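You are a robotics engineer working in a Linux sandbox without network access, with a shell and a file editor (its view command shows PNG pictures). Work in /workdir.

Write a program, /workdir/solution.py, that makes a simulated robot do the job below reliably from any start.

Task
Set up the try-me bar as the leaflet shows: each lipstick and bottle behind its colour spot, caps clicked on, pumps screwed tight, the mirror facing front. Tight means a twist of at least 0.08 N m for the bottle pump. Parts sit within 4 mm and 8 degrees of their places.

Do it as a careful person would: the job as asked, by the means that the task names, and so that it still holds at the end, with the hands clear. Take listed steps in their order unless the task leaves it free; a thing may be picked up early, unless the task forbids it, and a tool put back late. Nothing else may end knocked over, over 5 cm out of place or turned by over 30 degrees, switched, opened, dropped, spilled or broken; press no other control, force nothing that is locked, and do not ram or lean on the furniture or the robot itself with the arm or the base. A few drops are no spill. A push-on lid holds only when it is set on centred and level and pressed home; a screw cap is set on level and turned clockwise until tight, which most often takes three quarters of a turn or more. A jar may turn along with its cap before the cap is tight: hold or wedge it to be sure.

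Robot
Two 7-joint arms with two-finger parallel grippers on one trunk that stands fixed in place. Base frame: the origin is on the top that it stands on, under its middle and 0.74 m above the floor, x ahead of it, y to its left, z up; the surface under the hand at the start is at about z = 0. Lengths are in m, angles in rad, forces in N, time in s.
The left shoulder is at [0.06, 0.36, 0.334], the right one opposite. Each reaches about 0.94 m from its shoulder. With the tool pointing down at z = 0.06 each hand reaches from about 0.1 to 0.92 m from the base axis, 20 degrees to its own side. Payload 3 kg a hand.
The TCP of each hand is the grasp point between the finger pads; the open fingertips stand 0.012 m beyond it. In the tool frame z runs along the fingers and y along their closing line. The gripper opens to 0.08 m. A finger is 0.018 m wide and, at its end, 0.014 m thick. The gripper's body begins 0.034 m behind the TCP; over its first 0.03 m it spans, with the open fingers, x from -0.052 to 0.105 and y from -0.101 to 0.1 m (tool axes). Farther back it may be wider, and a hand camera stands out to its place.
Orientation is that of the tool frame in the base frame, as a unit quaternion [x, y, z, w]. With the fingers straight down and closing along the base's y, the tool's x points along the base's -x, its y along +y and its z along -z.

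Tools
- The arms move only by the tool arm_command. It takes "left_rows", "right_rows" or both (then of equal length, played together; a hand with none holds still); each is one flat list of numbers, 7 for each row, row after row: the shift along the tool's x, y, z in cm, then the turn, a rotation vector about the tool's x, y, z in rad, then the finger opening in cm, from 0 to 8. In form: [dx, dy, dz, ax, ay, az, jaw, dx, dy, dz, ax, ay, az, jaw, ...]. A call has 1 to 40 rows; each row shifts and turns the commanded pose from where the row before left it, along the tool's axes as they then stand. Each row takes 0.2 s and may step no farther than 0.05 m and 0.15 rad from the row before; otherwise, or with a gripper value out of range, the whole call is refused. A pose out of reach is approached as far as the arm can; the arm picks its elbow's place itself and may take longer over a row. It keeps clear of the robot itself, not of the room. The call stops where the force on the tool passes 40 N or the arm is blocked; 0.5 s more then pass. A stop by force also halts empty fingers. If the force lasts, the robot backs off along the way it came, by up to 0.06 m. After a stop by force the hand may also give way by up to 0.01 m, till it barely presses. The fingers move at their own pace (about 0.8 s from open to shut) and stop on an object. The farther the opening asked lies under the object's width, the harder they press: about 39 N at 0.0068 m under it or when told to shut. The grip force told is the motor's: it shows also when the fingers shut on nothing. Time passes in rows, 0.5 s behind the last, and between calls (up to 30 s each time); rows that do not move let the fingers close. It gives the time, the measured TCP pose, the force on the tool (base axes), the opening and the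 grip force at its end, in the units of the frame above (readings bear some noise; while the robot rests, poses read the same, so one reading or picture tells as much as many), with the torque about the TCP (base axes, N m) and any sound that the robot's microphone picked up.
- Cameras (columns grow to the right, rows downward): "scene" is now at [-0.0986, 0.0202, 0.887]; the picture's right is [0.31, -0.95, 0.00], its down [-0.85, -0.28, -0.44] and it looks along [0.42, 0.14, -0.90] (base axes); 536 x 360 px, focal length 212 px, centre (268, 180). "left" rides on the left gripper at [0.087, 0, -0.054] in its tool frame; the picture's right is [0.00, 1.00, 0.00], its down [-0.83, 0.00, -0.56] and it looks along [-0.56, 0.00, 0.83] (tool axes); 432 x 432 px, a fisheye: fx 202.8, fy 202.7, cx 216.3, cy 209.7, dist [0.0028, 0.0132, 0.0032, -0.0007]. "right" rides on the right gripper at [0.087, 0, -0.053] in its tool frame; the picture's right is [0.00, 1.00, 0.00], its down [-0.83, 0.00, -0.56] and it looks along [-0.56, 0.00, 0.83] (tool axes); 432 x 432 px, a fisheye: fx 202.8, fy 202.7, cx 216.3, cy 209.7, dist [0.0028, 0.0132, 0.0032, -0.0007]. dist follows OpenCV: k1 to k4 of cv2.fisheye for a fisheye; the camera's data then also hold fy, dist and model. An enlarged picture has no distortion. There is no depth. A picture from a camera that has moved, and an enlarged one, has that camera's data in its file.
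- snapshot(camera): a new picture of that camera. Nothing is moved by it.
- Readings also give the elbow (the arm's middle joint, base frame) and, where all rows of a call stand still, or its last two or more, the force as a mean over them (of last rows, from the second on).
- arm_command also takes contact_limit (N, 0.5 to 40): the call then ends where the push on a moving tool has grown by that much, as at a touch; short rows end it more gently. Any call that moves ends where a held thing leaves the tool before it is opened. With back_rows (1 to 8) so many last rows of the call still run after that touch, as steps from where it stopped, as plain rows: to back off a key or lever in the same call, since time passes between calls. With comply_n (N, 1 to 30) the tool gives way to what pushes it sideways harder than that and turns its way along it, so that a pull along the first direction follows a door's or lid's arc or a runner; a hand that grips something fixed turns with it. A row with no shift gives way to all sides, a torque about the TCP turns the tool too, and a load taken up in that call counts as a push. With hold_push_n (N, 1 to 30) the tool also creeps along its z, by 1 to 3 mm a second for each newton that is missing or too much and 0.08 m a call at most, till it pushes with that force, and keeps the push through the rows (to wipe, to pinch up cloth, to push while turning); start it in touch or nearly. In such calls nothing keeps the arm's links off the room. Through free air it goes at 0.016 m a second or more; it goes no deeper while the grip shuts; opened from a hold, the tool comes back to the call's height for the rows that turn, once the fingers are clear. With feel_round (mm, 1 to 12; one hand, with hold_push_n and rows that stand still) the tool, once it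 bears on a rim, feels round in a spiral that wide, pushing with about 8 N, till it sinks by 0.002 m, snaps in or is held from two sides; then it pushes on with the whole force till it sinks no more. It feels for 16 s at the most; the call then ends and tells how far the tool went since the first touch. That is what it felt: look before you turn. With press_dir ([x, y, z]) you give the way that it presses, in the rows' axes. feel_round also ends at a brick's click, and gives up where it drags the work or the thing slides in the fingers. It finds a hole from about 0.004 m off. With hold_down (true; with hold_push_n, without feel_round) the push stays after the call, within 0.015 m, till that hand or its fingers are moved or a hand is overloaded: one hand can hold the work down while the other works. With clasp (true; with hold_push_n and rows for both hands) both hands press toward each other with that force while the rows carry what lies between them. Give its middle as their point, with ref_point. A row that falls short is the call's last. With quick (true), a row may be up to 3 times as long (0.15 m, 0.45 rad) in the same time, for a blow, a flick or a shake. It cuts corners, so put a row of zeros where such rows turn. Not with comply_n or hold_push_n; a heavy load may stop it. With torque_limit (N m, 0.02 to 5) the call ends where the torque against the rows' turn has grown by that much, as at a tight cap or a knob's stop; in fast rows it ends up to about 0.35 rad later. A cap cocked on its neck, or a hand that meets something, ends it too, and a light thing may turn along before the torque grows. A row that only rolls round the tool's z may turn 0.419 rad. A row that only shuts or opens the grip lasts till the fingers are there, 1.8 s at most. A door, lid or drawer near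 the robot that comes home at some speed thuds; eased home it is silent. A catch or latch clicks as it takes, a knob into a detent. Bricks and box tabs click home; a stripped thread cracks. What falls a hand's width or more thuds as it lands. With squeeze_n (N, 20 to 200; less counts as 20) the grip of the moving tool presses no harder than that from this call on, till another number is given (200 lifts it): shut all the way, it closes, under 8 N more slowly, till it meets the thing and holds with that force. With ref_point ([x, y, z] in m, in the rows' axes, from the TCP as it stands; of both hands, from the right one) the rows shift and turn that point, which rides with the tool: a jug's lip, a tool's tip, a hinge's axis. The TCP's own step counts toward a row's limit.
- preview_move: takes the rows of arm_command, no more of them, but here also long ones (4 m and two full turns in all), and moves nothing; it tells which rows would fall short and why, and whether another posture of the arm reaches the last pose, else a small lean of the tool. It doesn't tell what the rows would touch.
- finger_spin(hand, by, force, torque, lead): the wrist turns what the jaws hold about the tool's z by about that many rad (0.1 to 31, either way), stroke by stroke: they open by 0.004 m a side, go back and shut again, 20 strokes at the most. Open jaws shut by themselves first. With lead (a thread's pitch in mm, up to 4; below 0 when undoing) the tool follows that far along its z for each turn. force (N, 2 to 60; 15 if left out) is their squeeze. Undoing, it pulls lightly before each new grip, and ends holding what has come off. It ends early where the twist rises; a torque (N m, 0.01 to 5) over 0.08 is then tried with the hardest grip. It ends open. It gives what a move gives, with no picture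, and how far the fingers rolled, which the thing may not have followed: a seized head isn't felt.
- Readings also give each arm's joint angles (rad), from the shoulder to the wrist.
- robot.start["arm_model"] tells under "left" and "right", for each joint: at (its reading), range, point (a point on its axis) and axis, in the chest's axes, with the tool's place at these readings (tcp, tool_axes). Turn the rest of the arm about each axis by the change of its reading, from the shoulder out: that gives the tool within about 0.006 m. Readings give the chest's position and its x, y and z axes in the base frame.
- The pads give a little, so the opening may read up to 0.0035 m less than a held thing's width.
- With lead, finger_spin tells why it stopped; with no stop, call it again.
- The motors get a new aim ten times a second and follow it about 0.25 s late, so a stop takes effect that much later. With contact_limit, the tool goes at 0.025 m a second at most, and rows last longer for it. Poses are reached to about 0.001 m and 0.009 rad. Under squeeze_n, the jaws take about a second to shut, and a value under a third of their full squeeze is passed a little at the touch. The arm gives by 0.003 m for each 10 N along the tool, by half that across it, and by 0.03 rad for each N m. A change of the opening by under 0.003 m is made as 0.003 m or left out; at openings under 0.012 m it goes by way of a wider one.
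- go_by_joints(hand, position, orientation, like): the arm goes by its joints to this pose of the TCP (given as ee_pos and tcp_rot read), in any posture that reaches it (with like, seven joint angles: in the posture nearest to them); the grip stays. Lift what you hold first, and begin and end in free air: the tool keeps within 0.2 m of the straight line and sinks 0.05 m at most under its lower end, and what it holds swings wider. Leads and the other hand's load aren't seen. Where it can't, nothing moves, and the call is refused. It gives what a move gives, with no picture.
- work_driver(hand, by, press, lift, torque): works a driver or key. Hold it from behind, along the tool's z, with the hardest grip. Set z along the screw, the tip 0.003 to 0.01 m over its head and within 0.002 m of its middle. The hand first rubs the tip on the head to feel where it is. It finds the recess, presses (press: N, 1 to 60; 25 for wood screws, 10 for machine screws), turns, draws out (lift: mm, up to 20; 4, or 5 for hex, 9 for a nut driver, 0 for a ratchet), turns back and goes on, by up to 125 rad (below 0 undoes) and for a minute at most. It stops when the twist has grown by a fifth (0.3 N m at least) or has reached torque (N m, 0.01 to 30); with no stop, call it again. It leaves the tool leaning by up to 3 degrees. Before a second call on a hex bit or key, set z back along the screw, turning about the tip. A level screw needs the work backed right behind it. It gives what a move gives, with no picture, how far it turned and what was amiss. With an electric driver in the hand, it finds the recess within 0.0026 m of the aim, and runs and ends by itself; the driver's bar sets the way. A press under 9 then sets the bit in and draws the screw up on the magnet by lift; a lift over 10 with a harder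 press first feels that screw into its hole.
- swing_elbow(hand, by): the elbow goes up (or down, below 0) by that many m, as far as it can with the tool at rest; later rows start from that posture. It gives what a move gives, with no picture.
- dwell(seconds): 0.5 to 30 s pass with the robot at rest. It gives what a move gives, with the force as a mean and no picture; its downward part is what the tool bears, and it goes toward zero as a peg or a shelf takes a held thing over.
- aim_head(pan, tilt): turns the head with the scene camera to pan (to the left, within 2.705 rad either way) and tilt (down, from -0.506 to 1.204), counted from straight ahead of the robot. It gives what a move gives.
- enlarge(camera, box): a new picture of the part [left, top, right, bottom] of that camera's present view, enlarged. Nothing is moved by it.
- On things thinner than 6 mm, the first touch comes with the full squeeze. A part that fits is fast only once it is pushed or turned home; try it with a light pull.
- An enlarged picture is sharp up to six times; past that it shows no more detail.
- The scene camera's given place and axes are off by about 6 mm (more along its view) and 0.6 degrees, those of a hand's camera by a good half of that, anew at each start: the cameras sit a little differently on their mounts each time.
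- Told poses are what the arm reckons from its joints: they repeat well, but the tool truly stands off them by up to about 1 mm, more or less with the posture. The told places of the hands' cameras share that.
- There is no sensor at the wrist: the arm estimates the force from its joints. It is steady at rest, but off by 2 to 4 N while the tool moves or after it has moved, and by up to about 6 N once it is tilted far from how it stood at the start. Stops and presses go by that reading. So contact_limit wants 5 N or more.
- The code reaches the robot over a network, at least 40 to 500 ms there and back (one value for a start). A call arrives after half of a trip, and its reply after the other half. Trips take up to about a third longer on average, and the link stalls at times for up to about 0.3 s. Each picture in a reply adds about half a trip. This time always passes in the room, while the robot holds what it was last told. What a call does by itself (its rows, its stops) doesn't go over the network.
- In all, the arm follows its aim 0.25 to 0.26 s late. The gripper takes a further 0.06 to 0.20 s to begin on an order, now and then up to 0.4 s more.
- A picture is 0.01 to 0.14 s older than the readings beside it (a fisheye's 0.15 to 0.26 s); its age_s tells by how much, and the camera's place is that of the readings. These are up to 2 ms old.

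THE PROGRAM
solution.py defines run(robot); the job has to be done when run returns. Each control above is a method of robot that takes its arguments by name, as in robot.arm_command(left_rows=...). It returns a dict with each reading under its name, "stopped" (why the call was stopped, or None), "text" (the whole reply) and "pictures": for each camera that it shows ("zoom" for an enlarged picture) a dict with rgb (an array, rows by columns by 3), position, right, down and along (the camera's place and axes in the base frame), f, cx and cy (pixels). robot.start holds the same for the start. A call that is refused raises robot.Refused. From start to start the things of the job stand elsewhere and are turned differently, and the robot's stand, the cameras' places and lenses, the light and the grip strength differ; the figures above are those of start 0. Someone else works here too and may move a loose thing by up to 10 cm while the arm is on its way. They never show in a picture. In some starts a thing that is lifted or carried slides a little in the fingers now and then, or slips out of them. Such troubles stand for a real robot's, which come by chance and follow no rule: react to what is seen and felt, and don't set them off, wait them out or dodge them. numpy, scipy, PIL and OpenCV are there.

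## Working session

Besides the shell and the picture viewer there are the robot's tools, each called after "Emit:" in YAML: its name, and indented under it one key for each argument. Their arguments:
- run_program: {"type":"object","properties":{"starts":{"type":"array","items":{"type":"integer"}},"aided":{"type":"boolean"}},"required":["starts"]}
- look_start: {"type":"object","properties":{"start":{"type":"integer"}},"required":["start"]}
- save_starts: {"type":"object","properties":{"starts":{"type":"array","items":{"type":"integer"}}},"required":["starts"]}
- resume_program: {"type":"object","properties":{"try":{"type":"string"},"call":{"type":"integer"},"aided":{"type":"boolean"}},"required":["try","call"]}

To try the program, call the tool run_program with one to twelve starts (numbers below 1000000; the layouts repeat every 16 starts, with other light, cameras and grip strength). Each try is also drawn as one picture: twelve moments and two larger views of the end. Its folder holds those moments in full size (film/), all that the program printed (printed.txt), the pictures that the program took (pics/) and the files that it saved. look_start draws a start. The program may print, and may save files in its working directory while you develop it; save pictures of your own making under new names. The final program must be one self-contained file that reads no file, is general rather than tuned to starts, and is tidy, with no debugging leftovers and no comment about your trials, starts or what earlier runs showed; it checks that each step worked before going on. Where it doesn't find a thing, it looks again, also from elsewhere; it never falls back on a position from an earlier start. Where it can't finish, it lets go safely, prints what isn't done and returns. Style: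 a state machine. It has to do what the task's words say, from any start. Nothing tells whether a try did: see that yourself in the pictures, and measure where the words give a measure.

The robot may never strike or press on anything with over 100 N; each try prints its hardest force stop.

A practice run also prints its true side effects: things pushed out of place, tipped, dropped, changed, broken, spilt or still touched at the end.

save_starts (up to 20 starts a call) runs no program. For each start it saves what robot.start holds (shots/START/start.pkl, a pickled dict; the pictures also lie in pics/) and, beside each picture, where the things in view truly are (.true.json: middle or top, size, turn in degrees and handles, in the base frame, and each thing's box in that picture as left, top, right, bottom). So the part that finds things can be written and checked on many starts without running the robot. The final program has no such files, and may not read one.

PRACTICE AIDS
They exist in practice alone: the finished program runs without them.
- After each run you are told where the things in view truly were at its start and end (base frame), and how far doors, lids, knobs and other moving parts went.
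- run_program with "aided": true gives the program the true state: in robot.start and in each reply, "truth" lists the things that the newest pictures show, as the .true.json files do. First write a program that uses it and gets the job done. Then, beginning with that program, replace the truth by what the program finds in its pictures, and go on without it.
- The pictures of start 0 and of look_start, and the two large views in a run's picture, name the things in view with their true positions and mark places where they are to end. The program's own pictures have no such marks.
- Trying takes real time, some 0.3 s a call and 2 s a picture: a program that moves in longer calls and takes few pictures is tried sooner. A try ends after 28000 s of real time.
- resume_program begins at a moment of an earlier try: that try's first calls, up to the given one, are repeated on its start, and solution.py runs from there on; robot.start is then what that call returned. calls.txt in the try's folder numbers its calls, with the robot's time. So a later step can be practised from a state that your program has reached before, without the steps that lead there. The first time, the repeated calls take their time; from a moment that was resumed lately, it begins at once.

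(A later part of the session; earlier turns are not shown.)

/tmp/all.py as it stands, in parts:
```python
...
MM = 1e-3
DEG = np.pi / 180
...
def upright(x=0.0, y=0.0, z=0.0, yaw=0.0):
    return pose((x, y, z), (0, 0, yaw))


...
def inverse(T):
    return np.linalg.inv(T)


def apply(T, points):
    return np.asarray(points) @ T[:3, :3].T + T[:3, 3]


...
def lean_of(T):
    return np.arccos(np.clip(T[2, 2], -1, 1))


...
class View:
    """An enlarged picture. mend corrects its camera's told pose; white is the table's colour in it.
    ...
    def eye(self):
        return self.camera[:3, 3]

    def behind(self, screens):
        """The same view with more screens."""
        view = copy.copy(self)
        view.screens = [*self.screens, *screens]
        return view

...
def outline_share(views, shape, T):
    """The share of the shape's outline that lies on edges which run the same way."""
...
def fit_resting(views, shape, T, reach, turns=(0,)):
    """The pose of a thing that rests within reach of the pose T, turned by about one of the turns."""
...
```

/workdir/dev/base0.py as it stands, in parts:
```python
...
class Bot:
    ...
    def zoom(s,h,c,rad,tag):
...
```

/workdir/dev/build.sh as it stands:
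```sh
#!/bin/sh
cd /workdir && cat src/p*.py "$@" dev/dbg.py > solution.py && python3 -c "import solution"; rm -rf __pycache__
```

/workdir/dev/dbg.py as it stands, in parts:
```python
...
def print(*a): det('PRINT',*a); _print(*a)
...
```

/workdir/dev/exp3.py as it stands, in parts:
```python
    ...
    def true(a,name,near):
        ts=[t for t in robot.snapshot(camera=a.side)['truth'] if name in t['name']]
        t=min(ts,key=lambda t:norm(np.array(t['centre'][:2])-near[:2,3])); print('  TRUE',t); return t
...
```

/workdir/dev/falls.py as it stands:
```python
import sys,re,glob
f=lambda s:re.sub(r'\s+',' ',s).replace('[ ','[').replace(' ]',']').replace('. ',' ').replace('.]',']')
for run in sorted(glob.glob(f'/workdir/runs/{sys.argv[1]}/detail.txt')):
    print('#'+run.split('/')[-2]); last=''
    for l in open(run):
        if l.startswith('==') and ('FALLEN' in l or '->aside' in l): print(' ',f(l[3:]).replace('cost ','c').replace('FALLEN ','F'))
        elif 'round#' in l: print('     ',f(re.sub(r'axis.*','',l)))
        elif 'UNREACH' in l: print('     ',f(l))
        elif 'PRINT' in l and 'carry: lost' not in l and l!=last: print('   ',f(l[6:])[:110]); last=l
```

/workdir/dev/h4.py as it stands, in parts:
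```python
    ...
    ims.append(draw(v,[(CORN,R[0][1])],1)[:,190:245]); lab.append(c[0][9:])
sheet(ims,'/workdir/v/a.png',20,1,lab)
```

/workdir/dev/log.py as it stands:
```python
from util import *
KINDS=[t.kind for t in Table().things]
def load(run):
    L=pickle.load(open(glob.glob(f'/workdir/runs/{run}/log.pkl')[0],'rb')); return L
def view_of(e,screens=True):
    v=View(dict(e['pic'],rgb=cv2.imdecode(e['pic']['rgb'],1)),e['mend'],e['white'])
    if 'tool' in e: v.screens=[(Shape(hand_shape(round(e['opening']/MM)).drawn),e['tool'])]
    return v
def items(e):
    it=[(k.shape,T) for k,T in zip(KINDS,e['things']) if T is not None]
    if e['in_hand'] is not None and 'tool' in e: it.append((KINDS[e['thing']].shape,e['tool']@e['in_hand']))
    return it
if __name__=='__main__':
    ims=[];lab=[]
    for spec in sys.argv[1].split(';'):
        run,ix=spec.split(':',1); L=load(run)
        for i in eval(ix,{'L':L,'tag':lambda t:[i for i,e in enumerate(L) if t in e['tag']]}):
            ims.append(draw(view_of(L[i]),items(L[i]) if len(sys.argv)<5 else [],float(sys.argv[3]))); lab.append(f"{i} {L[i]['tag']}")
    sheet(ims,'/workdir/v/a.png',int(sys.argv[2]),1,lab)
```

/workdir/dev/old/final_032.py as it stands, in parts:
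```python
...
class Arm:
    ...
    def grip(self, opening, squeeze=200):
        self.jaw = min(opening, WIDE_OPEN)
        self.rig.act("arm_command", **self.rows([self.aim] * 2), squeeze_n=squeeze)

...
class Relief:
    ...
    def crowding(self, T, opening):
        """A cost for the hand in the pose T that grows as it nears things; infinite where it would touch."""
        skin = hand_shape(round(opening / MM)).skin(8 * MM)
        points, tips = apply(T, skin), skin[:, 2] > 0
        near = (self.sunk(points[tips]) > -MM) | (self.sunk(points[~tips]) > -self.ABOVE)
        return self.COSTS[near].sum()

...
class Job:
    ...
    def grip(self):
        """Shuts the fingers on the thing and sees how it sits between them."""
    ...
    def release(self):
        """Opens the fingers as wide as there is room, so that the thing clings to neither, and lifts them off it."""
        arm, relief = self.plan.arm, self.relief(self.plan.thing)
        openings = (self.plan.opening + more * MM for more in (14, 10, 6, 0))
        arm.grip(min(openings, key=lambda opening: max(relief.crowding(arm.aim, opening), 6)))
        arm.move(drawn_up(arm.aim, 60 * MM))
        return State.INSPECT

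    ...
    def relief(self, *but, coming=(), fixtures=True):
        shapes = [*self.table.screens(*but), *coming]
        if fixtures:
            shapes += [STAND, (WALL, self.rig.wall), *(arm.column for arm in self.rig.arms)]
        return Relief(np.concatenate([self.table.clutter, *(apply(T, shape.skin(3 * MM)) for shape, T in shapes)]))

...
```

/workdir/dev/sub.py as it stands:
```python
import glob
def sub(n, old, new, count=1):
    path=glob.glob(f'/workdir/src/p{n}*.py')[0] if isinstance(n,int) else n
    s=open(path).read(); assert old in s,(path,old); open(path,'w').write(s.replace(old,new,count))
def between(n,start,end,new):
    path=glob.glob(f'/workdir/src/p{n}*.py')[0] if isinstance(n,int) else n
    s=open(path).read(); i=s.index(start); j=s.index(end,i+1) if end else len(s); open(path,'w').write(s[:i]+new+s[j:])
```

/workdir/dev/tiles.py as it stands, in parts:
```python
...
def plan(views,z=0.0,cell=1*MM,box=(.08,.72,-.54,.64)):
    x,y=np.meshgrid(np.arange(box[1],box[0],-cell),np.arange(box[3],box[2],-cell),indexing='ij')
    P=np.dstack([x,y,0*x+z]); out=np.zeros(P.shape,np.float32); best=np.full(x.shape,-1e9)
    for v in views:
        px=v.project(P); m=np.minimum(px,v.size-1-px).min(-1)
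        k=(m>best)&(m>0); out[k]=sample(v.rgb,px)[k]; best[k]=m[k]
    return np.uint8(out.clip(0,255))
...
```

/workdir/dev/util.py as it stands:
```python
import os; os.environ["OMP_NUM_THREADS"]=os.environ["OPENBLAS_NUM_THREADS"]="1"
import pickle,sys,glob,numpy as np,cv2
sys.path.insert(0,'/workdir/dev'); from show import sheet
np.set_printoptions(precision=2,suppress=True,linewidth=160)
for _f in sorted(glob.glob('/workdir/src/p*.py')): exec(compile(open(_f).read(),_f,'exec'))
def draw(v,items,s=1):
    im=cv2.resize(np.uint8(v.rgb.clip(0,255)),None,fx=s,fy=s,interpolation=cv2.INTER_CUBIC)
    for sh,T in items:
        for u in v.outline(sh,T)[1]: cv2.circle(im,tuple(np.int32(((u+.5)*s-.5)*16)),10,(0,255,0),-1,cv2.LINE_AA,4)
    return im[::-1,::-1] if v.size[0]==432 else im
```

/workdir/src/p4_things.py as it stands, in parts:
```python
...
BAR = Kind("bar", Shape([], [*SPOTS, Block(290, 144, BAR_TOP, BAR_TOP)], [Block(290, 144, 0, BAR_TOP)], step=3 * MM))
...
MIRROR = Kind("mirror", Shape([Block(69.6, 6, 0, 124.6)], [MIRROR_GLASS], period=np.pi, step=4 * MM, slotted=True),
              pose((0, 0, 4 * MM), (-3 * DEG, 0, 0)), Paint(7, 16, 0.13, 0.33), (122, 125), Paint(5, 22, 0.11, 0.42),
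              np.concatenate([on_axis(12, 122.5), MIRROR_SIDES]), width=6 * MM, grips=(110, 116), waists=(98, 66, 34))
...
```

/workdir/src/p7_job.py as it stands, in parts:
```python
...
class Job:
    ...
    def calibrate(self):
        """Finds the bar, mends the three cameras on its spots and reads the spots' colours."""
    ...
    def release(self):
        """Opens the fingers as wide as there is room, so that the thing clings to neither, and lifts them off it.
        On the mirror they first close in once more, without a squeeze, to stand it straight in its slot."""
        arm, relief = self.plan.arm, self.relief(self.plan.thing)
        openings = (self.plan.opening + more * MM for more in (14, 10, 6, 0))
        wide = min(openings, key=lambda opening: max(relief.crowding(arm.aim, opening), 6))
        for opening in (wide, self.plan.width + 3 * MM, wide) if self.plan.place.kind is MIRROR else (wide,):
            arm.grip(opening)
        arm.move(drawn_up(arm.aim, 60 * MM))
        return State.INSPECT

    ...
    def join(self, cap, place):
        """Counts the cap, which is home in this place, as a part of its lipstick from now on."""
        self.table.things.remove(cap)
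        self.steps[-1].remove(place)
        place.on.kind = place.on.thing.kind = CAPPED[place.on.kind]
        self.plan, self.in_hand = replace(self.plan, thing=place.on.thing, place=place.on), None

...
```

```bash
cd /workdir/dev; cat > ml2.py <<'E'
from log import *
import json
def pic(f):
    d=json.load(open(f[:-3]+'json')); d['rgb']=cv2.imread(f)[...,::-1].copy(); return d
class C: name='x'
def lean(views,bar):
    seat=bar@upright(36*MM,52*MM,10*MM); out=[]
    for v in views:
        b=fit_resting([v],BAR.shape,bar,4*MM)
        v=v.behind([(BAR.shape,b)])
        T=fit_resting([v],MIRROR.shape,b@upright(36*MM,52*MM,10*MM),MM)
        rel=inverse(b)@T
        out.append(f"{np.round(apply(rel,MIRROR.shape.middle)[:2]/MM-(36,52),1)} foot {rel[1,3]/MM-52:.1f} lean {lean_of(rel)/DEG:.1f} s{outline_share([v],MIRROR.shape,T):.2f}")
    return ' | '.join(out)
for r in ('033_start13','033_start15','033_start205','033_start67','021_start13','021_start15','031_start67'):
    L=load(r); es=[e for e in L if e['tag'].startswith('verify')][-3:]
    print(r,lean([view_of(e) for e in es],es[0]['things'][0]))
for l in open('ends032.txt'):
    s,x,y,t=map(float,l.split('|')[0].split()); fs=sorted(glob.glob(f'/workdir/runs/032_start{int(s)}/pics/*zoom.png'))
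    bar=upright(x,y,0,t*DEG); out=[]
    last=[pic(f) for f in fs[-3:]]
    cams=[]
    for sl in (slice(2,7),slice(7,12),slice(12,13)):
        c=C(); c.white=np.full(3,180.); vs=[View(pic(f),np.eye(4),c.white) for f in fs[sl]]
        bar=calibrate(c,vs,bar,.05 if len(vs)>1 else 1e-5); cams.append(c)
    c=cams[0] if last[0]['position'][1]>y else cams[1]
    print(int(s),lean([View(p,k.mend,k.white) for p,k in zip(last,(c,c,cams[2]))],bar))
E
python3 ml2.py
```

```text
033_start13 [0.3 3.2] foot 0.8 lean 2.2 s0.59 | [0.3 3. ] foot -0.3 lean 3.0 s0.83 | [0.3 3.2] foot 0.1 lean 2.8 s0.79
033_start15 [-0.  -2.9] foot 2.5 lean 5.0 s0.66 | [ 0.5 -4.3] foot -0.9 lean 3.1 s0.58 | [ 0.4 -3.5] foot 0.9 lean 4.1 s0.78
033_start205 [-0.  -1.7] foot 2.4 lean 3.7 s0.52 | [ 0.4 -2.2] foot 1.0 lean 2.9 s0.61 | [ 0.8 -1.9] foot 0.6 lean 2.3 s0.80
033_start67 [-0.7 -1.7] foot 1.7 lean 3.2 s0.68 | [-0.7 -2.1] foot 0.6 lean 2.4 s0.78 | [-0.7 -1.9] foot 1.2 lean 2.9 s0.78
021_start13 [0.8 3.3] foot 1.0 lean 2.1 s0.56 | [-0.3  3. ] foot -0.6 lean 3.3 s0.72 | [0.  3.2] foot 0.0 lean 3.0 s0.78
021_start15 [ 0.3 -2.6] foot 2.7 lean 5.0 s0.81 | [ 0.1 -4.3] foot -0.8 lean 3.2 s0.68 | [-0.1 -3.4] foot 1.0 lean 4.1 s0.77
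031_start67 [-0.   3.4] foot 0.5 lean 2.6 s0.67 | [0.4 3.2] foot -0.4 lean 3.3 s0.83 | [0.4 3.4] foot 0.5 lean 2.6 s0.72
200 [-0.3 -2.9] foot 2.4 lean 4.9 s0.81 | [-2.5 -4. ] foot -0.7 lean 3.0 s0.62 | [-0.5 -3.4] foot 1.1 lean 4.1 s0.75
201 [-0.4 -0.1] foot 1.3 lean 1.3 s0.62 | [-0.4  0.2] foot 1.1 lean 0.8 s0.72 | [ 0.3 -0.1] foot 0.7 lean 0.8 s0.76
202 [-0.1  0.3] foot 1.7 lean 1.2 s0.59 | [ 0.8 -0.3] foot 0.2 lean 0.5 s0.80 | [ 0.6 -0.2] foot 0.3 lean 0.5 s0.76
203 [-0.5  0. ] foot 1.8 lean 1.7 s0.65 | [-0.3  0.1] foot 0.5 lean 0.4 s0.86 | [-0.4  0.4] foot 1.3 lean 0.8 s0.79
204 [0.2 0.3] foot 1.9 lean 1.4 s0.68 | [ 0.3 -0.1] foot 0.1 lean 0.1 s0.73 | [0.2 0. ] foot 0.6 lean 0.5 s0.81
205 [-0.3 -2.8] foot 3.3 lean 5.6 s0.78 | [-1.6 -4.2] foot -0.8 lean 3.1 s0.52 | [-0.5 -3.2] foot 1.1 lean 4.0 s0.79
206 [0.9 2.6] foot 1.3 lean 1.2 s0.68 | [0.7 2.2] foot -0.2 lean 2.3 s0.70 | [0.6 2.6] foot 1.2 lean 1.3 s0.75
207 [0.1 0.4] foot 2.1 lean 1.6 s0.61 | [ 0.8 -0. ] foot 0.5 lean 0.5 s0.77 | [ 0.2 -0. ] foot 0.7 lean 0.7 s0.77
208 [0.1 0.1] foot 1.5 lean 1.3 s0.63 | [0.6 0.3] foot 0.6 lean 0.3 s0.74 | [0.4 0.3] foot 1.2 lean 0.8 s0.61
209 [0.3 0.2] foot 1.5 lean 1.2 s0.74 | [ 0.9 -0.1] foot -0.1 lean 0.0 s0.74 | [ 0.8 -0.1] foot 0.7 lean 0.8 s0.73
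```

```bash
cd /workdir/dev; python3 - <<'E'
from sub import *
sub(7,'''        """Opens the fingers as wide as there is room, so that the thing clings to neither, and lifts them off it.
        On the mirror they first close in once more, without a squeeze, to stand it straight in its slot."""
''','''        """Opens the fingers as wide as there is room, so that the thing clings to neither, and lifts them off it."""
''')
sub(7,'''        wide = min(openings, key=lambda opening: max(relief.crowding(arm.aim, opening), 6))
        for opening in (wide, self.plan.width + 3 * MM, wide) if self.plan.place.kind is MIRROR else (wide,):
            arm.grip(opening)
''','''        arm.grip(min(openings, key=lambda opening: max(relief.crowding(arm.aim, opening), 6)))
''')
import cv2,numpy as np
a=cv2.imread('/workdir/runs/032_start200/pics/013_zoom.png'); print(a.shape)
cv2.imwrite('/workdir/v/a.png',cv2.resize(a,None,fx=2.5,fy=2.5,interpolation=cv2.INTER_CUBIC))
E
cd ..; cat src/p*.py | cmp - dev/old/final_032.py && echo same; python3 -c "
import json,glob
k=set();n=set()
for f in glob.glob('shots/*/pics/*.true.json'):
    d=json.load(open(f)); d=d if isinstance(d,list) else d.get('things',d)
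    for t in d: k|=set(t); n.add(t['name'])
print(k,n)"
```

```text
same
{'name', 'tilt', 'box', 'yaw', 'size', 'centre', 'foot_top_z'} {'pump holder', 'lipstick cap', 'pecan tester bottle', 'bottle pump', 'petal tester lipstick', 'coral tester lipstick', 'try-me bar', 'try-me bar leaflet', 'slim security case', 'buff tester bottle', 'plum tester lipstick', 'broad security case', 'tester mirror', 'swab pot', 'tall security case', 'mirror rest', 'ruby tester lipstick'}[ WARN:0@0.007] global loadsave.cpp:275 findDecoder imread_('/workdir/runs/032_start200/pics/013_zoom.png'): can't open/read file: check file path/integrity
Traceback (most recent call last):
  File "<stdin>", line 12, in <module>
AttributeError: 'NoneType' object has no attribute 'shape'
```

View /workdir/v/a.png

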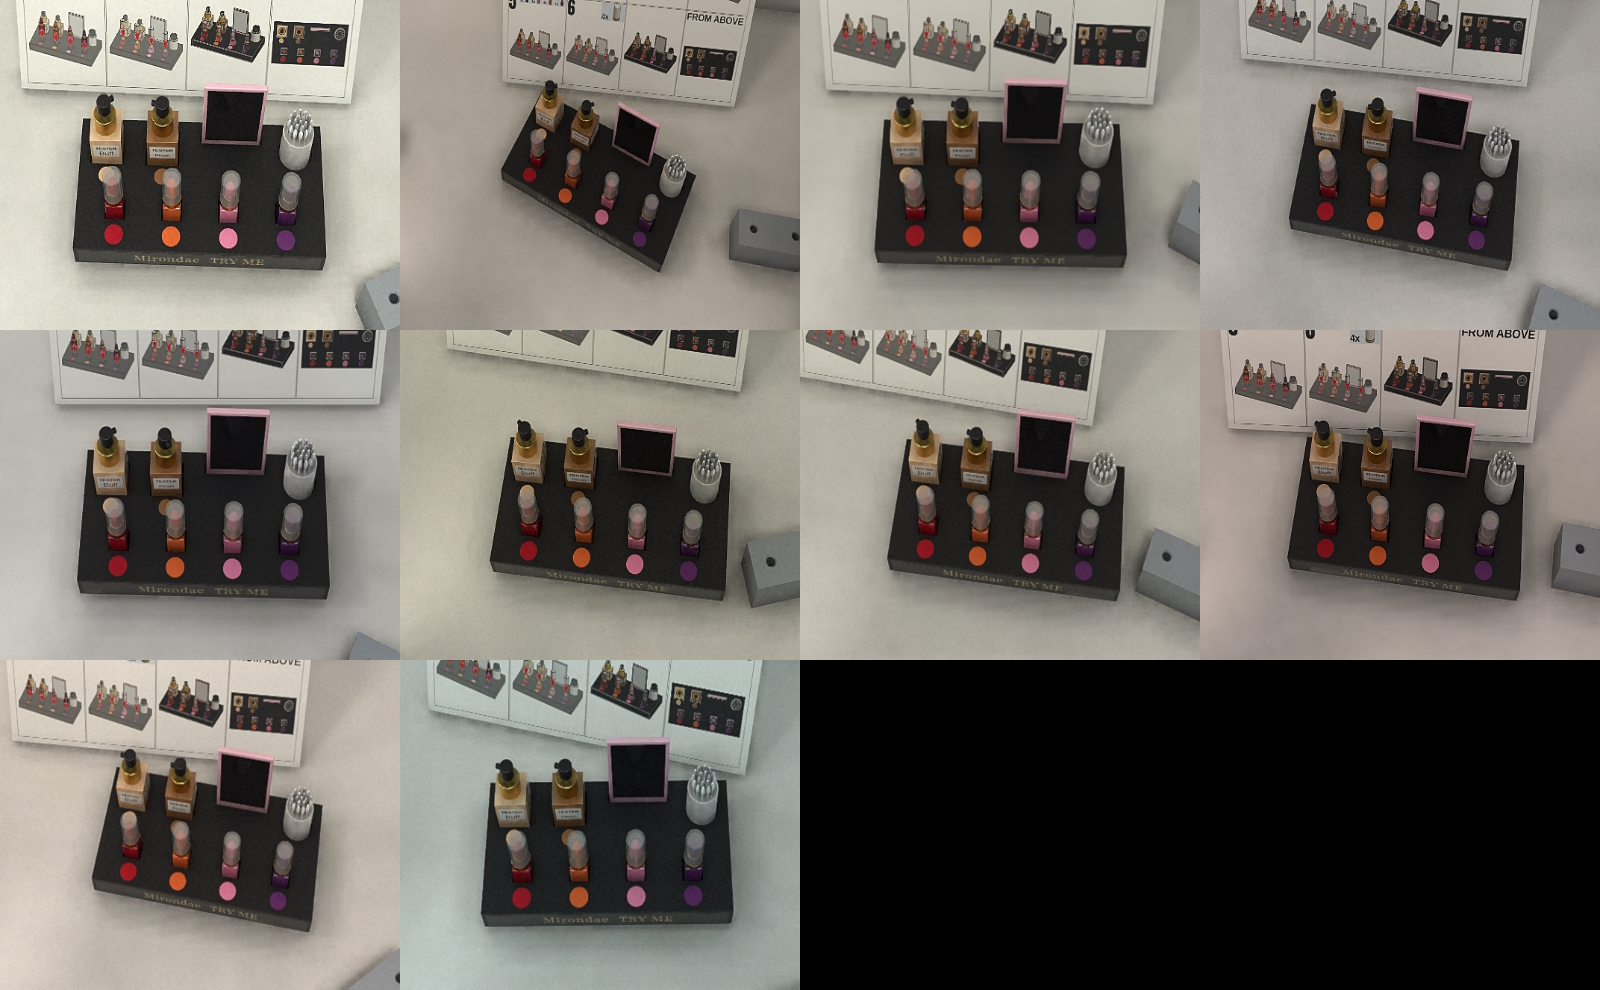

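```bash
cd /workdir; dev/build.sh
```

```text
(no output)
```

Emit:
run_program:
  starts: [210,211,212,213,214,215,216,217,218,219]

```text
start 210: the program ran to its end; ended at 1346 s after 649 calls; force stops 0; side effects: none; picture: runs/034_start210/film.png
truly, at the start (base frame, m): try-me bar middle [0.367, 0.031, 0.016], turned -92.0 degrees; ruby tester lipstick middle [0.367, 0.223, 0.035], turned -55.0 degrees; coral tester lipstick middle [0.257, 0.253, 0.035], turned 59.0 degrees; petal tester lipstick middle [0.428, 0.292, 0.035], turned -92.0 degrees; plum tester lipstick middle [0.28, 0.316, 0.035], turned 85.0 degrees; buff tester bottle middle [0.431, -0.309, 0.037], turned -75.0 degrees; pecan tester bottle middle [0.386, -0.162, 0.037], turned -82.0 degrees; tester mirror middle [0.446, 0.419, 0.067], turned -121.0 degrees; swab pot middle [0.508, -0.233, 0.039], turned 117.0 degrees; lipstick cap middle [0.194, 0.139, 0.021], turned 113.0 degrees; lipstick cap middle [0.217, 0.064, 0.021], turned 76.0 degrees; lipstick cap middle [0.218, 0.018, 0.021], turned 88.0 degrees; lipstick cap middle [0.161, -0.02, 0.021], turned -48.0 degrees; bottle pump middle [0.279, -0.209, 0.052], turned -114.0 degrees; bottle pump middle [0.253, -0.267, 0.052], turned -114.0 degrees; try-me bar leaflet middle [0.586, 0.115, 0.133], turned -85.0 degrees
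truly, at the end (base frame, m): try-me bar middle [0.367, 0.031, 0.016], turned -92.0 degrees; ruby tester lipstick middle [0.342, 0.131, 0.051], turned 178.0 degrees; coral tester lipstick middle [0.34, 0.065, 0.051], turned -93.0 degrees; petal tester lipstick middle [0.338, -0.001, 0.051], turned -92.0 degrees; plum tester lipstick middle [0.335, -0.066, 0.051], turned -92.0 degrees; buff tester bottle middle [0.411, 0.141, 0.047], turned 178.0 degrees; pecan tester bottle middle [0.409, 0.076, 0.047], turned 89.0 degrees; tester mirror middle [0.418, -0.007, 0.073], turned -92.0 degrees; swab pot middle [0.402, -0.083, 0.051], turned 116.0 degrees; lipstick cap middle [0.342, 0.131, 0.073], turned -40.0 degrees; lipstick cap middle [0.338, -0.001, 0.073], turned 76.0 degrees; lipstick cap middle [0.34, 0.065, 0.073], turned 143.0 degrees; lipstick cap middle [0.335, -0.066, 0.073], turned 142.0 degrees; bottle pump middle [0.411, 0.141, 0.068], turned 30.0 degrees; bottle pump middle [0.409, 0.076, 0.068], turned 0.0 degrees; shipping label middle [0.22, 0.69, 0.075], turned -90.0 degrees
The try-me bar is set up.

start 211: the program ran to its end; ended at 1545 s after 698 calls; force stops 0; side effects: none; picture: runs/034_start211/film.png
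truly, at the start (base frame, m): try-me bar middle [0.35, 0.051, 0.016], turned -87.0 degrees; ruby tester lipstick middle [0.242, 0.251, 0.035], turned -95.0 degrees; coral tester lipstick middle [0.2, 0.199, 0.035], turned -167.0 degrees; petal tester lipstick middle [0.291, 0.259, 0.035], turned 40.0 degrees; plum tester lipstick middle [0.274, 0.346, 0.035], turned -51.0 degrees; buff tester bottle middle [0.35, -0.312, 0.037], turned -110.0 degrees; pecan tester bottle middle [0.359, -0.146, 0.037], turned -80.0 degrees; tester mirror middle [0.392, 0.463, 0.067], turned -94.0 degrees; swab pot middle [0.544, -0.166, 0.039], turned 125.0 degrees; lipstick cap middle [0.216, 0.109, 0.021], turned 92.0 degrees; bottle pump middle [0.274, -0.15, 0.052], turned -87.0 degrees; bottle pump middle [0.278, -0.214, 0.052], turned -87.0 degrees; try-me bar leaflet middle [0.566, 0.129, 0.133], turned -88.0 degrees; mirror rest middle [0.389, 0.463, 0.011], turned -94.0 degrees; broad security case middle [0.395, -0.39, 0.038], turned -86.0 degrees; pump holder middle [0.276, -0.182, 0.028], turned -87.0 degrees
truly, at the end (base frame, m): try-me bar middle [0.35, 0.051, 0.016], turned -87.0 degrees; ruby tester lipstick middle [0.317, 0.148, 0.051], turned -177.0 degrees; coral tester lipstick middle [0.321, 0.083, 0.051], turned 93.0 degrees; petal tester lipstick middle [0.324, 0.017, 0.051], turned -177.0 degrees; plum tester lipstick middle [0.326, -0.049, 0.051], turned 93.0 degrees; buff tester bottle middle [0.384, 0.164, 0.047], turned -86.0 degrees; pecan tester bottle middle [0.387, 0.099, 0.047], turned 93.0 degrees; tester mirror middle [0.403, 0.017, 0.073], turned -87.0 degrees; swab pot middle [0.395, -0.06, 0.051], turned 68.0 degrees; lipstick cap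 middle [0.317, 0.148, 0.073], turned 32.0 degrees; lipstick cap middle [0.324, 0.017, 0.073], turned 77.0 degrees; lipstick cap middle [0.321, 0.083, 0.073], turned -159.0 degrees; lipstick cap middle [0.326, -0.049, 0.073], turned -47.0 degrees; bottle pump middle [0.384, 0.164, 0.068], turned 160.0 degrees; bottle pump middle [0.387, 0.099, 0.068], turned 158.0 degrees
choose: the buff bottle is not in sight, or not in reach
The try-me bar is set up.

start 212: the program ran to its end; ended at 2173 s after 1020 calls; force stops 0; side effects: none; picture: runs/034_start212/film.png
truly, at the start (base frame, m): try-me bar middle [0.35, -0.01, 0.016], turned -111.0 degrees; ruby tester lipstick middle [0.332, 0.275, 0.035], turned 94.0 degrees; coral tester lipstick middle [0.148, 0.077, 0.035], turned -130.0 degrees; petal tester lipstick middle [0.268, 0.183, 0.035], turned -60.0 degrees; plum tester lipstick middle [0.155, 0.145, 0.035], turned -63.0 degrees; buff tester bottle middle [0.321, -0.366, 0.037], turned -93.0 degrees; pecan tester bottle middle [0.439, -0.21, 0.037], turned -72.0 degrees; tester mirror middle [0.43, 0.274, 0.067], turned -81.0 degrees; swab pot middle [0.455, -0.301, 0.039], turned 84.0 degrees; lipstick cap middle [0.2, 0.14, 0.021], turned 97.0 degrees; lipstick cap middle [0.189, 0.018, 0.021], turned -136.0 degrees; lipstick cap middle [0.148, -0.045, 0.021], turned 97.0 degrees; lipstick cap middle [0.171, -0.098, 0.021], turned 178.0 degrees; bottle pump middle [0.285, -0.214, 0.052], turned -98.0 degrees; bottle pump middle [0.276, -0.278, 0.052], turned -98.0 degrees; try-me bar leaflet middle [0.593, 0.026, 0.133], turned -91.0 degrees
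truly, at the end (base frame, m): try-me bar middle [0.35, -0.01, 0.016], turned -111.0 degrees; ruby tester lipstick middle [0.361, 0.092, 0.051], turned -111.0 degrees; coral tester lipstick middle [0.336, 0.031, 0.051], turned -21.0 degrees; petal tester lipstick middle [0.312, -0.031, 0.051], turned -111.0 degrees; plum tester lipstick middle [0.289, -0.093, 0.051], turned 69.0 degrees; buff tester bottle middle [0.428, 0.079, 0.047], turned -110.0 degrees; pecan tester bottle middle [0.404, 0.018, 0.047], turned -109.0 degrees; tester mirror middle [0.385, -0.063, 0.073], turned -111.0 degrees; swab pot middle [0.346, -0.129, 0.051], turned 49.0 degrees; lipstick cap middle [0.361, 0.092, 0.073], turned 82.0 degrees; lipstick cap middle [0.057, -0.173, 0.011], turned -149.0 degrees; lipstick cap middle [0.312, -0.031, 0.073], turned -57.0 degrees; lipstick cap middle [0.336, 0.031, 0.073], turned 27.0 degrees; bottle pump middle [0.428, 0.079, 0.068], turned 130.0 degrees; bottle pump middle [0.404, 0.018, 0.068], turned 44.0 degrees
reach: the cap is not where it should be
carry: the right hand has lost what it held
carry: the right hand has lost what it held
examine: the cap is not in sight
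examine: the cap is not in sight
choose: the cap is not in sight, or not in reach
choose: the cap is not in sight, or not in reach
choose: the cap is not in sight, or not in reach
Not done: cap of the plum lipstick

start 213: the program ran to its end; ended at 1445 s after 734 calls; force stops 0; side effects: none; picture: runs/034_start213/film.png
truly, at the start (base frame, m): try-me bar middle [0.325, 0.063, 0.016], turned -95.0 degrees; ruby tester lipstick middle [0.363, 0.247, 0.035], turned -75.0 degrees; coral tester lipstick middle [0.217, 0.28, 0.035], turned -103.0 degrees; petal tester lipstick middle [0.443, 0.16, 0.035], turned -85.0 degrees; plum tester lipstick middle [0.292, 0.387, 0.035], turned -81.0 degrees; buff tester bottle middle [0.326, -0.249, 0.037], turned -112.0 degrees; pecan tester bottle middle [0.292, -0.184, 0.037], turned -55.0 degrees; tester mirror middle [0.467, 0.358, 0.067], turned -76.0 degrees; swab pot middle [0.404, -0.149, 0.039], turned 164.0 degrees; lipstick cap middle [0.17, 0.221, 0.021], turned 7.0 degrees; lipstick cap middle [0.196, 0.171, 0.021], turned 125.0 degrees; lipstick cap middle [0.158, 0.082, 0.021], turned 72.0 degrees; bottle pump middle [0.171, -0.152, 0.052], turned -53.0 degrees; bottle pump middle [0.209, -0.203, 0.052], turned -53.0 degrees; try-me bar leaflet middle [0.581, 0.058, 0.133], turned -87.0 degrees; mirror rest middle [0.464, 0.357, 0.011], turned -76.0 degrees
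truly, at the end (base frame, m): try-me bar middle [0.325, 0.063, 0.016], turned -95.0 degrees; ruby tester lipstick middle [0.306, 0.164, 0.051], turned -95.0 degrees; coral tester lipstick middle [0.3, 0.098, 0.051], turned 85.0 degrees; petal tester lipstick middle [0.294, 0.033, 0.051], turned -95.0 degrees; plum tester lipstick middle [0.287, -0.033, 0.051], turned 85.0 degrees; buff tester bottle middle [0.375, 0.171, 0.047], turned -94.0 degrees; pecan tester bottle middle [0.369, 0.105, 0.047], turned -5.0 degrees; tester mirror middle [0.373, 0.022, 0.073], turned -95.0 degrees; swab pot middle [0.354, -0.053, 0.051], turned 159.0 degrees; lipstick cap middle [0.294, 0.033, 0.073], turned -119.0 degrees; lipstick cap middle [0.3, 0.098, 0.073], turned 123.0 degrees; lipstick cap middle [0.287, -0.033, 0.073], turned -100.0 degrees; lipstick cap middle [0.306, 0.164, 0.073], turned -147.0 degrees; bottle pump middle [0.375, 0.171, 0.068], turned 178.0 degrees; bottle pump middle [0.369, 0.105, 0.068], turned 177.0 degrees; shipping label middle [0.17, 0.74, 0.075], turned -90.0 degrees
The try-me bar is set up.

start 214: the program ran to its end; ended at 1394 s after 643 calls; force stops 0; side effects: none; picture: runs/034_start214/film.png
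truly, at the start (base frame, m): try-me bar middle [0.382, 0.073, 0.016], turned -78.0 degrees; ruby tester lipstick middle [0.482, 0.341, 0.035], turned -90.0 degrees; coral tester lipstick middle [0.302, 0.306, 0.035], turned -103.0 degrees; petal tester lipstick middle [0.355, 0.327, 0.035], turned -107.0 degrees; plum tester lipstick middle [0.229, 0.253, 0.035], turned -43.0 degrees; buff tester bottle middle [0.438, -0.183, 0.037], turned -11.0 degrees; pecan tester bottle middle [0.437, -0.122, 0.037], turned -82.0 degrees; tester mirror middle [0.393, 0.485, 0.067], turned -57.0 degrees; swab pot middle [0.556, -0.183, 0.039], turned 88.0 degrees; lipstick cap middle [0.193, 0.102, 0.021], turned 28.0 degrees; lipstick cap middle [0.146, 0.08, 0.021], turned -89.0 degrees; bottle pump middle [0.357, -0.185, 0.052], turned -96.0 degrees; bottle pump middle [0.35, -0.248, 0.052], turned -96.0 degrees; mirror rest middle [0.391, 0.484, 0.011], turned -57.0 degrees; try-me bar leaflet middle [0.642, 0.122, 0.133], turned -90.0 degrees; pump holder middle [0.354, -0.216, 0.028], turned -96.0 degrees
truly, at the end (base frame, m): try-me bar middle [0.382, 0.073, 0.016], turned -78.0 degrees; ruby tester lipstick middle [0.333, 0.165, 0.051], turned -78.0 degrees; coral tester lipstick middle [0.348, 0.1, 0.051], turned 102.0 degrees; petal tester lipstick middle [0.362, 0.036, 0.051], turned 102.0 degrees; plum tester lipstick middle [0.376, -0.029, 0.051], turned -168.0 degrees; buff tester bottle middle [0.397, 0.191, 0.047], turned 103.0 degrees; pecan tester bottle middle [0.411, 0.127, 0.047], turned -167.0 degrees; tester mirror middle [0.44, 0.048, 0.073], turned -78.0 degrees; swab pot middle [0.445, -0.028, 0.051], turned 85.0 degrees; lipstick cap middle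 [0.333, 0.165, 0.073], turned -54.0 degrees; lipstick cap middle [0.362, 0.036, 0.073], turned -104.0 degrees; lipstick cap middle [0.348, 0.1, 0.073], turned -157.0 degrees; lipstick cap middle [0.376, -0.029, 0.073], turned -154.0 degrees; bottle pump middle [0.411, 0.127, 0.068], turned -163.0 degrees; bottle pump middle [0.397, 0.191, 0.068], turned -2.0 degrees
reach: the cap is not where it should be
The try-me bar is set up.

start 215: the program ran to its end; ended at 1518 s after 736 calls; force stops 0; side effects: none; picture: runs/034_start215/film.png
truly, at the start (base frame, m): try-me bar middle [0.36, -0.032, 0.016], turned -93.0 degrees; ruby tester lipstick middle [0.444, 0.254, 0.035], turned -82.0 degrees; coral tester lipstick middle [0.197, 0.046, 0.035], turned -88.0 degrees; petal tester lipstick middle [0.323, 0.151, 0.035], turned -119.0 degrees; plum tester lipstick middle [0.233, 0.241, 0.035], turned -39.0 degrees; buff tester bottle middle [0.41, -0.38, 0.037], turned -107.0 degrees; pecan tester bottle middle [0.415, -0.242, 0.037], turned -67.0 degrees; tester mirror middle [0.36, 0.324, 0.067], turned -113.0 degrees; swab pot middle [0.536, -0.282, 0.039], turned 107.0 degrees; lipstick cap middle [0.247, 0.054, 0.021], turned -89.0 degrees; lipstick cap middle [0.229, -0.031, 0.021], turned 72.0 degrees; lipstick cap middle [0.316, -0.223, 0.021], turned 68.0 degrees; lipstick cap middle [0.167, -0.128, 0.021], turned 70.0 degrees; bottle pump middle [0.332, -0.325, 0.052], turned -112.0 degrees; bottle pump middle [0.308, -0.384, 0.052], turned -112.0 degrees; try-me bar leaflet middle [0.582, -0.016, 0.133], turned -90.0 degrees
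truly, at the end (base frame, m): try-me bar middle [0.36, -0.032, 0.016], turned -93.0 degrees; ruby tester lipstick middle [0.338, 0.067, 0.051], turned -3.0 degrees; coral tester lipstick middle [0.335, 0.002, 0.051], turned 87.0 degrees; petal tester lipstick middle [0.331, -0.064, 0.051], turned 177.0 degrees; plum tester lipstick middle [0.327, -0.129, 0.051], turned 177.0 degrees; buff tester bottle middle [0.406, 0.077, 0.047], turned 178.0 degrees; pecan tester bottle middle [0.403, 0.011, 0.047], turned -92.0 degrees; tester mirror middle [0.41, -0.071, 0.073], turned -93.0 degrees; swab pot middle [0.394, -0.147, 0.051], turned 60.0 degrees; lipstick cap middle [0.338, 0.067, 0.073], turned -89.0 degrees; lipstick cap middle [0.331, -0.064, 0.073], turned 73.0 degrees; lipstick cap middle [0.327, -0.129, 0.073], turned 172.0 degrees; lipstick cap middle [0.335, 0.002, 0.073], turned -86.0 degrees; bottle pump middle [0.406, 0.077, 0.068], turned 156.0 degrees; bottle pump middle [0.403, 0.011, 0.068], turned 2.0 degrees
carry: the right hand has lost what it held
The try-me bar is set up.

start 216: the program ran to its end; ended at 1231 s after 625 calls; force stops 0; side effects: none; picture: runs/034_start216/film.png
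truly, at the start (base frame, m): try-me bar middle [0.391, 0.019, 0.016], turned -87.0 degrees; ruby tester lipstick middle [0.435, 0.333, 0.035], turned -43.0 degrees; coral tester lipstick middle [0.339, 0.219, 0.035], turned -108.0 degrees; petal tester lipstick middle [0.446, 0.216, 0.035], turned -60.0 degrees; plum tester lipstick middle [0.247, 0.215, 0.035], turned -66.0 degrees; buff tester bottle middle [0.407, -0.254, 0.037], turned -88.0 degrees; pecan tester bottle middle [0.41, -0.195, 0.037], turned -61.0 degrees; tester mirror middle [0.307, 0.444, 0.067], turned -68.0 degrees; swab pot middle [0.506, -0.217, 0.039], turned 93.0 degrees; lipstick cap middle [0.198, 0.107, 0.021], turned 113.0 degrees; lipstick cap middle [0.243, -0.132, 0.021], turned 121.0 degrees; bottle pump middle [0.283, -0.199, 0.052], turned -64.0 degrees; bottle pump middle [0.311, -0.257, 0.052], turned -64.0 degrees; try-me bar leaflet middle [0.606, 0.051, 0.133], turned -87.0 degrees; broad security case middle [0.445, -0.39, 0.038], turned -86.0 degrees; slim security case middle [0.445, -0.495, 0.046], turned -98.0 degrees
truly, at the end (base frame, m): try-me bar middle [0.391, 0.019, 0.016], turned -87.0 degrees; ruby tester lipstick middle [0.357, 0.116, 0.051], turned 3.0 degrees; coral tester lipstick middle [0.361, 0.05, 0.051], turned 4.0 degrees; petal tester lipstick middle [0.365, -0.016, 0.051], turned -86.0 degrees; plum tester lipstick middle [0.369, -0.081, 0.051], turned -86.0 degrees; buff tester bottle middle [0.424, 0.133, 0.047], turned -86.0 degrees; pecan tester bottle middle [0.428, 0.068, 0.047], turned -175.0 degrees; tester mirror middle [0.445, -0.014, 0.073], turned -87.0 degrees; swab pot middle [0.437, -0.09, 0.051], turned 82.0 degrees;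 lipstick cap middle [0.365, -0.016, 0.073], turned 59.0 degrees; lipstick cap middle [0.369, -0.081, 0.073], turned 88.0 degrees; lipstick cap middle [0.357, 0.116, 0.073], turned 0.0 degrees; lipstick cap middle [0.361, 0.05, 0.073], turned -10.0 degrees; bottle pump middle [0.424, 0.133, 0.068], turned 170.0 degrees; bottle pump middle [0.428, 0.068, 0.068], turned 170.0 degrees
The try-me bar is set up.

start 217: the program ran to its end; ended at 1987 s after 845 calls; force stops 0; side effects: none; picture: runs/034_start217/film.png
truly, at the start (base frame, m): try-me bar middle [0.348, -0.021, 0.016], turned -112.0 degrees; ruby tester lipstick middle [0.463, 0.182, 0.035], turned -105.0 degrees; coral tester lipstick middle [0.188, 0.167, 0.035], turned -126.0 degrees; petal tester lipstick middle [0.301, 0.236, 0.035], turned 13.0 degrees; plum tester lipstick middle [0.364, 0.215, 0.035], turned -58.0 degrees; buff tester bottle middle [0.442, -0.337, 0.037], turned -131.0 degrees; pecan tester bottle middle [0.356, -0.251, 0.037], turned -74.0 degrees; tester mirror middle [0.375, 0.389, 0.067], turned -82.0 degrees; swab pot middle [0.45, -0.241, 0.039], turned 87.0 degrees; lipstick cap middle [0.108, -0.036, 0.021], turned 66.0 degrees; lipstick cap middle [0.172, -0.093, 0.021], turned 99.0 degrees; lipstick cap middle [0.194, 0.033, 0.021], turned 169.0 degrees; lipstick cap middle [0.167, -0.015, 0.021], turned 136.0 degrees; bottle pump middle [0.283, -0.265, 0.052], turned -93.0 degrees; bottle pump middle [0.28, -0.329, 0.052], turned -93.0 degrees; try-me bar leaflet middle [0.592, -0.046, 0.133], turned -90.0 degrees
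truly, at the end (base frame, m): try-me bar middle [0.348, -0.021, 0.016], turned -112.0 degrees; ruby tester lipstick middle [0.358, 0.081, 0.051], turned 68.0 degrees; coral tester lipstick middle [0.334, 0.02, 0.051], turned 68.0 degrees; petal tester lipstick middle [0.31, -0.041, 0.051], turned 158.0 degrees; plum tester lipstick middle [0.286, -0.103, 0.051], turned -111.0 degrees; buff tester bottle middle [0.426, 0.068, 0.047], turned -110.0 degrees; pecan tester bottle middle [0.402, 0.007, 0.047], turned -111.0 degrees; tester mirror middle [0.384, -0.073, 0.073], turned -112.0 degrees; swab pot middle [0.344, -0.14, 0.051], turned 65.0 degrees; lipstick cap middle [0.31, -0.041, 0.073], turned -178.0 degrees; lipstick cap middle [0.334, 0.02, 0.073], turned -57.0 degrees; lipstick cap middle [0.358, 0.081, 0.073], turned -67.0 degrees; lipstick cap middle [0.286, -0.103, 0.073], turned 142.0 degrees; bottle pump middle [0.426, 0.068, 0.068], turned 9.0 degrees; bottle pump middle [0.402, 0.007, 0.068], turned 25.0 degrees
carry: the right hand has lost what it held
set_down: the petal lipstick meets something above the table
set_down: the petal lipstick meets something above the table
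set_down: the petal lipstick meets something above the table
set_down: the petal lipstick meets something above the table
set_down: the petal lipstick meets something above the table
The try-me bar is set up.

start 218: the program ran to its end; ended at 1391 s after 693 calls; force stops 0; side effects: none; picture: runs/034_start218/film.png
truly, at the start (base frame, m): try-me bar middle [0.357, 0.045, 0.016], turned -85.0 degrees; ruby tester lipstick middle [0.385, 0.309, 0.035], turned -37.0 degrees; coral tester lipstick middle [0.426, 0.302, 0.035], turned -175.0 degrees; petal tester lipstick middle [0.31, 0.247, 0.035], turned -80.0 degrees; plum tester lipstick middle [0.224, 0.338, 0.035], turned -109.0 degrees; buff tester bottle middle [0.437, -0.307, 0.037], turned -79.0 degrees; pecan tester bottle middle [0.431, -0.215, 0.037], turned -91.0 degrees; tester mirror middle [0.348, 0.471, 0.067], turned -74.0 degrees; swab pot middle [0.522, -0.199, 0.039], turned 108.0 degrees; lipstick cap middle [0.255, -0.146, 0.021], turned 86.0 degrees; bottle pump middle [0.342, -0.188, 0.052], turned -112.0 degrees; bottle pump middle [0.318, -0.247, 0.052], turned -112.0 degrees; try-me bar leaflet middle [0.57, 0.078, 0.133], turned -86.0 degrees; broad security case middle [0.445, -0.39, 0.038], turned -86.0 degrees; pump holder middle [0.33, -0.218, 0.028], turned -112.0 degrees; mirror rest middle [0.344, 0.47, 0.011], turned -74.0 degrees
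truly, at the end (base frame, m): try-me bar middle [0.357, 0.045, 0.016], turned -85.0 degrees; ruby tester lipstick middle [0.321, 0.142, 0.051], turned 5.0 degrees; coral tester lipstick middle [0.326, 0.076, 0.051], turned -175.0 degrees; petal tester lipstick middle [0.332, 0.01, 0.051], turned -175.0 degrees; plum tester lipstick middle [0.338, -0.056, 0.051], turned -175.0 degrees; buff tester bottle middle [0.386, 0.16, 0.047], turned -84.0 degrees; pecan tester bottle middle [0.393, 0.095, 0.047], turned 97.0 degrees; tester mirror middle [0.413, 0.013, 0.073], turned -85.0 degrees; swab pot middle [0.406, -0.063, 0.051], turned 83.0 degrees; lipstick cap middle [0.332, 0.01, 0.073], turned 68.0 degrees; lipstick cap middle [0.338, -0.056, 0.073], turned -150.0 degrees; lipstick cap middle [0.321, 0.142, 0.073], turned 63.0 degrees; lipstick cap middle [0.326, 0.076, 0.073], turned -73.0 degrees; bottle pump middle [0.393, 0.095, 0.068], turned 171.0 degrees; bottle pump middle [0.386, 0.16, 0.068], turned 99.0 degrees
reach: the cap is not where it should be
The try-me bar is set up.

start 219: the program ran to its end; ended at 1450 s after 629 calls; force stops 0; side effects: none; picture: runs/034_start219/film.png
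truly, at the start (base frame, m): try-me bar middle [0.333, 0.006, 0.016], turned -94.0 degrees; ruby tester lipstick middle [0.419, 0.192, 0.035], turned -64.0 degrees; coral tester lipstick middle [0.253, 0.242, 0.035], turned -66.0 degrees; petal tester lipstick middle [0.351, 0.23, 0.035], turned -114.0 degrees; plum tester lipstick middle [0.183, 0.127, 0.035], turned -172.0 degrees; buff tester bottle middle [0.279, -0.22, 0.037], turned 85.0 degrees; pecan tester bottle middle [0.41, -0.184, 0.037], turned -107.0 degrees; tester mirror middle [0.285, 0.406, 0.067], turned -76.0 degrees; swab pot middle [0.455, -0.246, 0.039], turned -117.0 degrees; lipstick cap middle [0.221, 0.046, 0.021], turned 90.0 degrees; bottle pump middle [0.192, -0.18, 0.052], turned -108.0 degrees; bottle pump middle [0.172, -0.241, 0.052], turned -108.0 degrees; try-me bar leaflet middle [0.579, 0.051, 0.133], turned -90.0 degrees; broad security case middle [0.395, -0.44, 0.038], turned -86.0 degrees; tall security case middle [0.285, -0.46, 0.054], turned -84.0 degrees; pump holder middle [0.182, -0.21, 0.028], turned -108.0 degrees
truly, at the end (base frame, m): try-me bar middle [0.333, 0.006, 0.016], turned -94.0 degrees; ruby tester lipstick middle [0.311, 0.106, 0.051], turned 86.0 degrees; coral tester lipstick middle [0.307, 0.041, 0.051], turned 86.0 degrees; petal tester lipstick middle [0.303, -0.025, 0.051], turned 86.0 degrees; plum tester lipstick middle [0.298, -0.091, 0.051], turned 176.0 degrees; buff tester bottle middle [0.38, 0.115, 0.047], turned 177.0 degrees; pecan tester bottle middle [0.376, 0.049, 0.047], turned 87.0 degrees; tester mirror middle [0.385, -0.034, 0.073], turned -94.0 degrees; swab pot middle [0.365, -0.109, 0.051], turned -166.0 degrees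; lipstick cap middle [0.303, -0.025, 0.073], turned -52.0 degrees; lipstick cap middle [0.307, 0.041, 0.073], turned 83.0 degrees; lipstick cap middle [0.298, -0.091, 0.073], turned 72.0 degrees; lipstick cap middle [0.311, 0.106, 0.073], turned -64.0 degrees; bottle pump middle [0.38, 0.115, 0.068], turned 28.0 degrees; bottle pump middle [0.376, 0.049, 0.068], turned -167.0 degrees
The try-me bar is set up.
```

```bash
cd /workdir; for s in 212 214 218; do echo "## $s"; grep -B4 -A6 "PRINT reach" runs/034_start$s/detail.txt | cut -c1-420 | grep -v "seen#\|^    t="; grep "^survey" runs/034_start$s/detail.txt | sed 's/.*swa/swa/' ; done; python3 dev/falls.py "034*" | grep -v UNREACH | cut -c1-170
```

```text
## 212
== t=1081.5 cap->cap of the ruby lipstick left cost 7.5 h32 tilt-0 w20 at [189.  18.] cpu 3.4
    joints [ 2.7  0.9 -2.1  2.   0.7  1.6 -0.6]
  close#94 reach share 0.08 LOST
PRINT reach: the cap is not where it should be
swa[ 455 -299] cap[200 140] cap[148 -45] cap[189  18] cap[172 -98]
swa[ 347 -129] cap[200 140] cap[148 -45] cap[135   0] cap[172 -98]
swa[ 347 -129] cap LOST cap[148 -45] cap[135   0] cap[172 -98]
swa[ 347 -129] cap LOST
swa[ 347 -129] cap LOST
swa[ 347 -129] cap LOST
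swa[ 347 -129] cap LOST
swa[ 347 -129] cap LOST
swa[ 347 -129] cap LOST
## 214
== t=1101.2 cap->cap of the plum lipstick right cost 8.0 h32 tilt-0 w20 at [193. 102.] cpu 2.0
  close#98 reach share 0.20 LOST
PRINT reach: the cap is not where it should be
swa[ 555 -183] cap[145  80] cap[237  28] cap[192 102] cap[216 176]
swa[443 -27] cap[145  80] cap[177 186] cap[216 176]
## 218
== t=1055.2 cap->cap of the coral lipstick left cost 7.3 h32 tilt-0 w20 at [200.  38.] cpu 3.4
  close#96 reach share 0.02 LOST
PRINT reach: the cap is not where it should be
swa[ 522 -199] cap[200  37] cap[ 254 -145] cap[197 -35] cap[181 101]
swa[406 -62] cap[107  61] cap[ 254 -145] cap[197 -35] cap[181 101]
#034_start210
  t=230.5 swab pot->aside left c16.7 h51 tilt-0 w36 at [510 -234] cpu 4.9 
  t=287.7 buff bottle->aside right c15.8 h54 tilt36 w36 at [432 -310] cpu 2.7 
    The try-me bar is set up 
#034_start211
    choose: the buff bottle is not in sight, or not in reach 
  t=1154.6 plum lipstick->aside left c18.2 h41 tilt36 w20 at [273 346] cpu 0.3 
    The try-me bar is set up 
#034_start212
    reach: the cap is not where it should be 
    carry: the right hand has lost what it held 
       round#124+4 cap lead [205 115 16] like 0.50 at [200.9 99.2 10.5] lean 90 
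  t=1350.2 cap->cap of the ruby lipstick left c41.3 h32 tilt-58 w20 at [200 120] cpu 8.0 F90 lean 32/58 to [360 92 52] 
    examine: the cap is not in sight 
       round#176+4 cap lead [165 -214 82] like 0.04 at [163.8 -202.4 78.6] lean 108 
    choose: the cap is not in sight, or not in reach 
       round#219+4 cap lead [160 -214 82] like 0.03 at [159.5 -202.8 77.5] lean 111 
    Not done: cap of the plum lipstick 
#034_start213
  t=158.9 ruby lipstick->aside left c2.4 h41 tilt-0 w20 at [363 247] cpu 0.9 
  t=218.5 petal lipstick->aside left c7.5 h41 tilt-0 w20 at [442 160] cpu 0.4 
  t=1016.0 ruby lipstick->aside left c15.1 h41 tilt-0 w20 at [549 400] cpu 5.7 
  t=1124.0 coral lipstick->aside left c22.8 h41 tilt36 w20 at [217 281] cpu 5.2 
    The try-me bar is set up 
#034_start214
    reach: the cap is not where it should be 
    The try-me bar is set up 
#034_start215
  t=1006.9 cap->aside left c22.3 h32 tilt-0 w20 at [247 54] cpu 3.8 
  t=1049.0 petal lipstick->aside left c22.5 h41 tilt48 w20 at [323 150] cpu 1.3 
    carry: the right hand has lost what it held 
    The try-me bar is set up 
#034_start216
  t=224.6 swab pot->aside left c17.2 h51 tilt-0 w36 at [508 -218] cpu 6.0 
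    The try-me bar is set up 
#034_start217
    carry: the right hand has lost what it held 
       round#118+4 petal lipstick lead [305 -44 28] like 0.43 at [309.9 -42.7 51.5] lean 0 
       round#122+5 cap lead [175 -14 16] like 0.45 at [190.7 -23.8 10.5] lean 90 
  t=1517.7 petal lipstick->aside right c18.6 h41 tilt-0 w20 at [310 -43] cpu 1.9 F0 lean 0/0 to [550 -395 0] 
    set_down: the petal lipstick meets something above the table 
  t=1715.8 cap->cap of the plum lipstick right c80.9 h16 tilt-58 w20 at [172 -15] cpu 7.1 F90 lean 32/58 to [286 -103 52] 
    The try-me bar is set up 
#034_start218
  t=972.0 plum lipstick->aside left c19.4 h41 tilt48 w20 at [224 337] cpu 1.2 
    reach: the cap is not where it should be 
    The try-me bar is set up 
#034_start219
    The try-me bar is set up 
```

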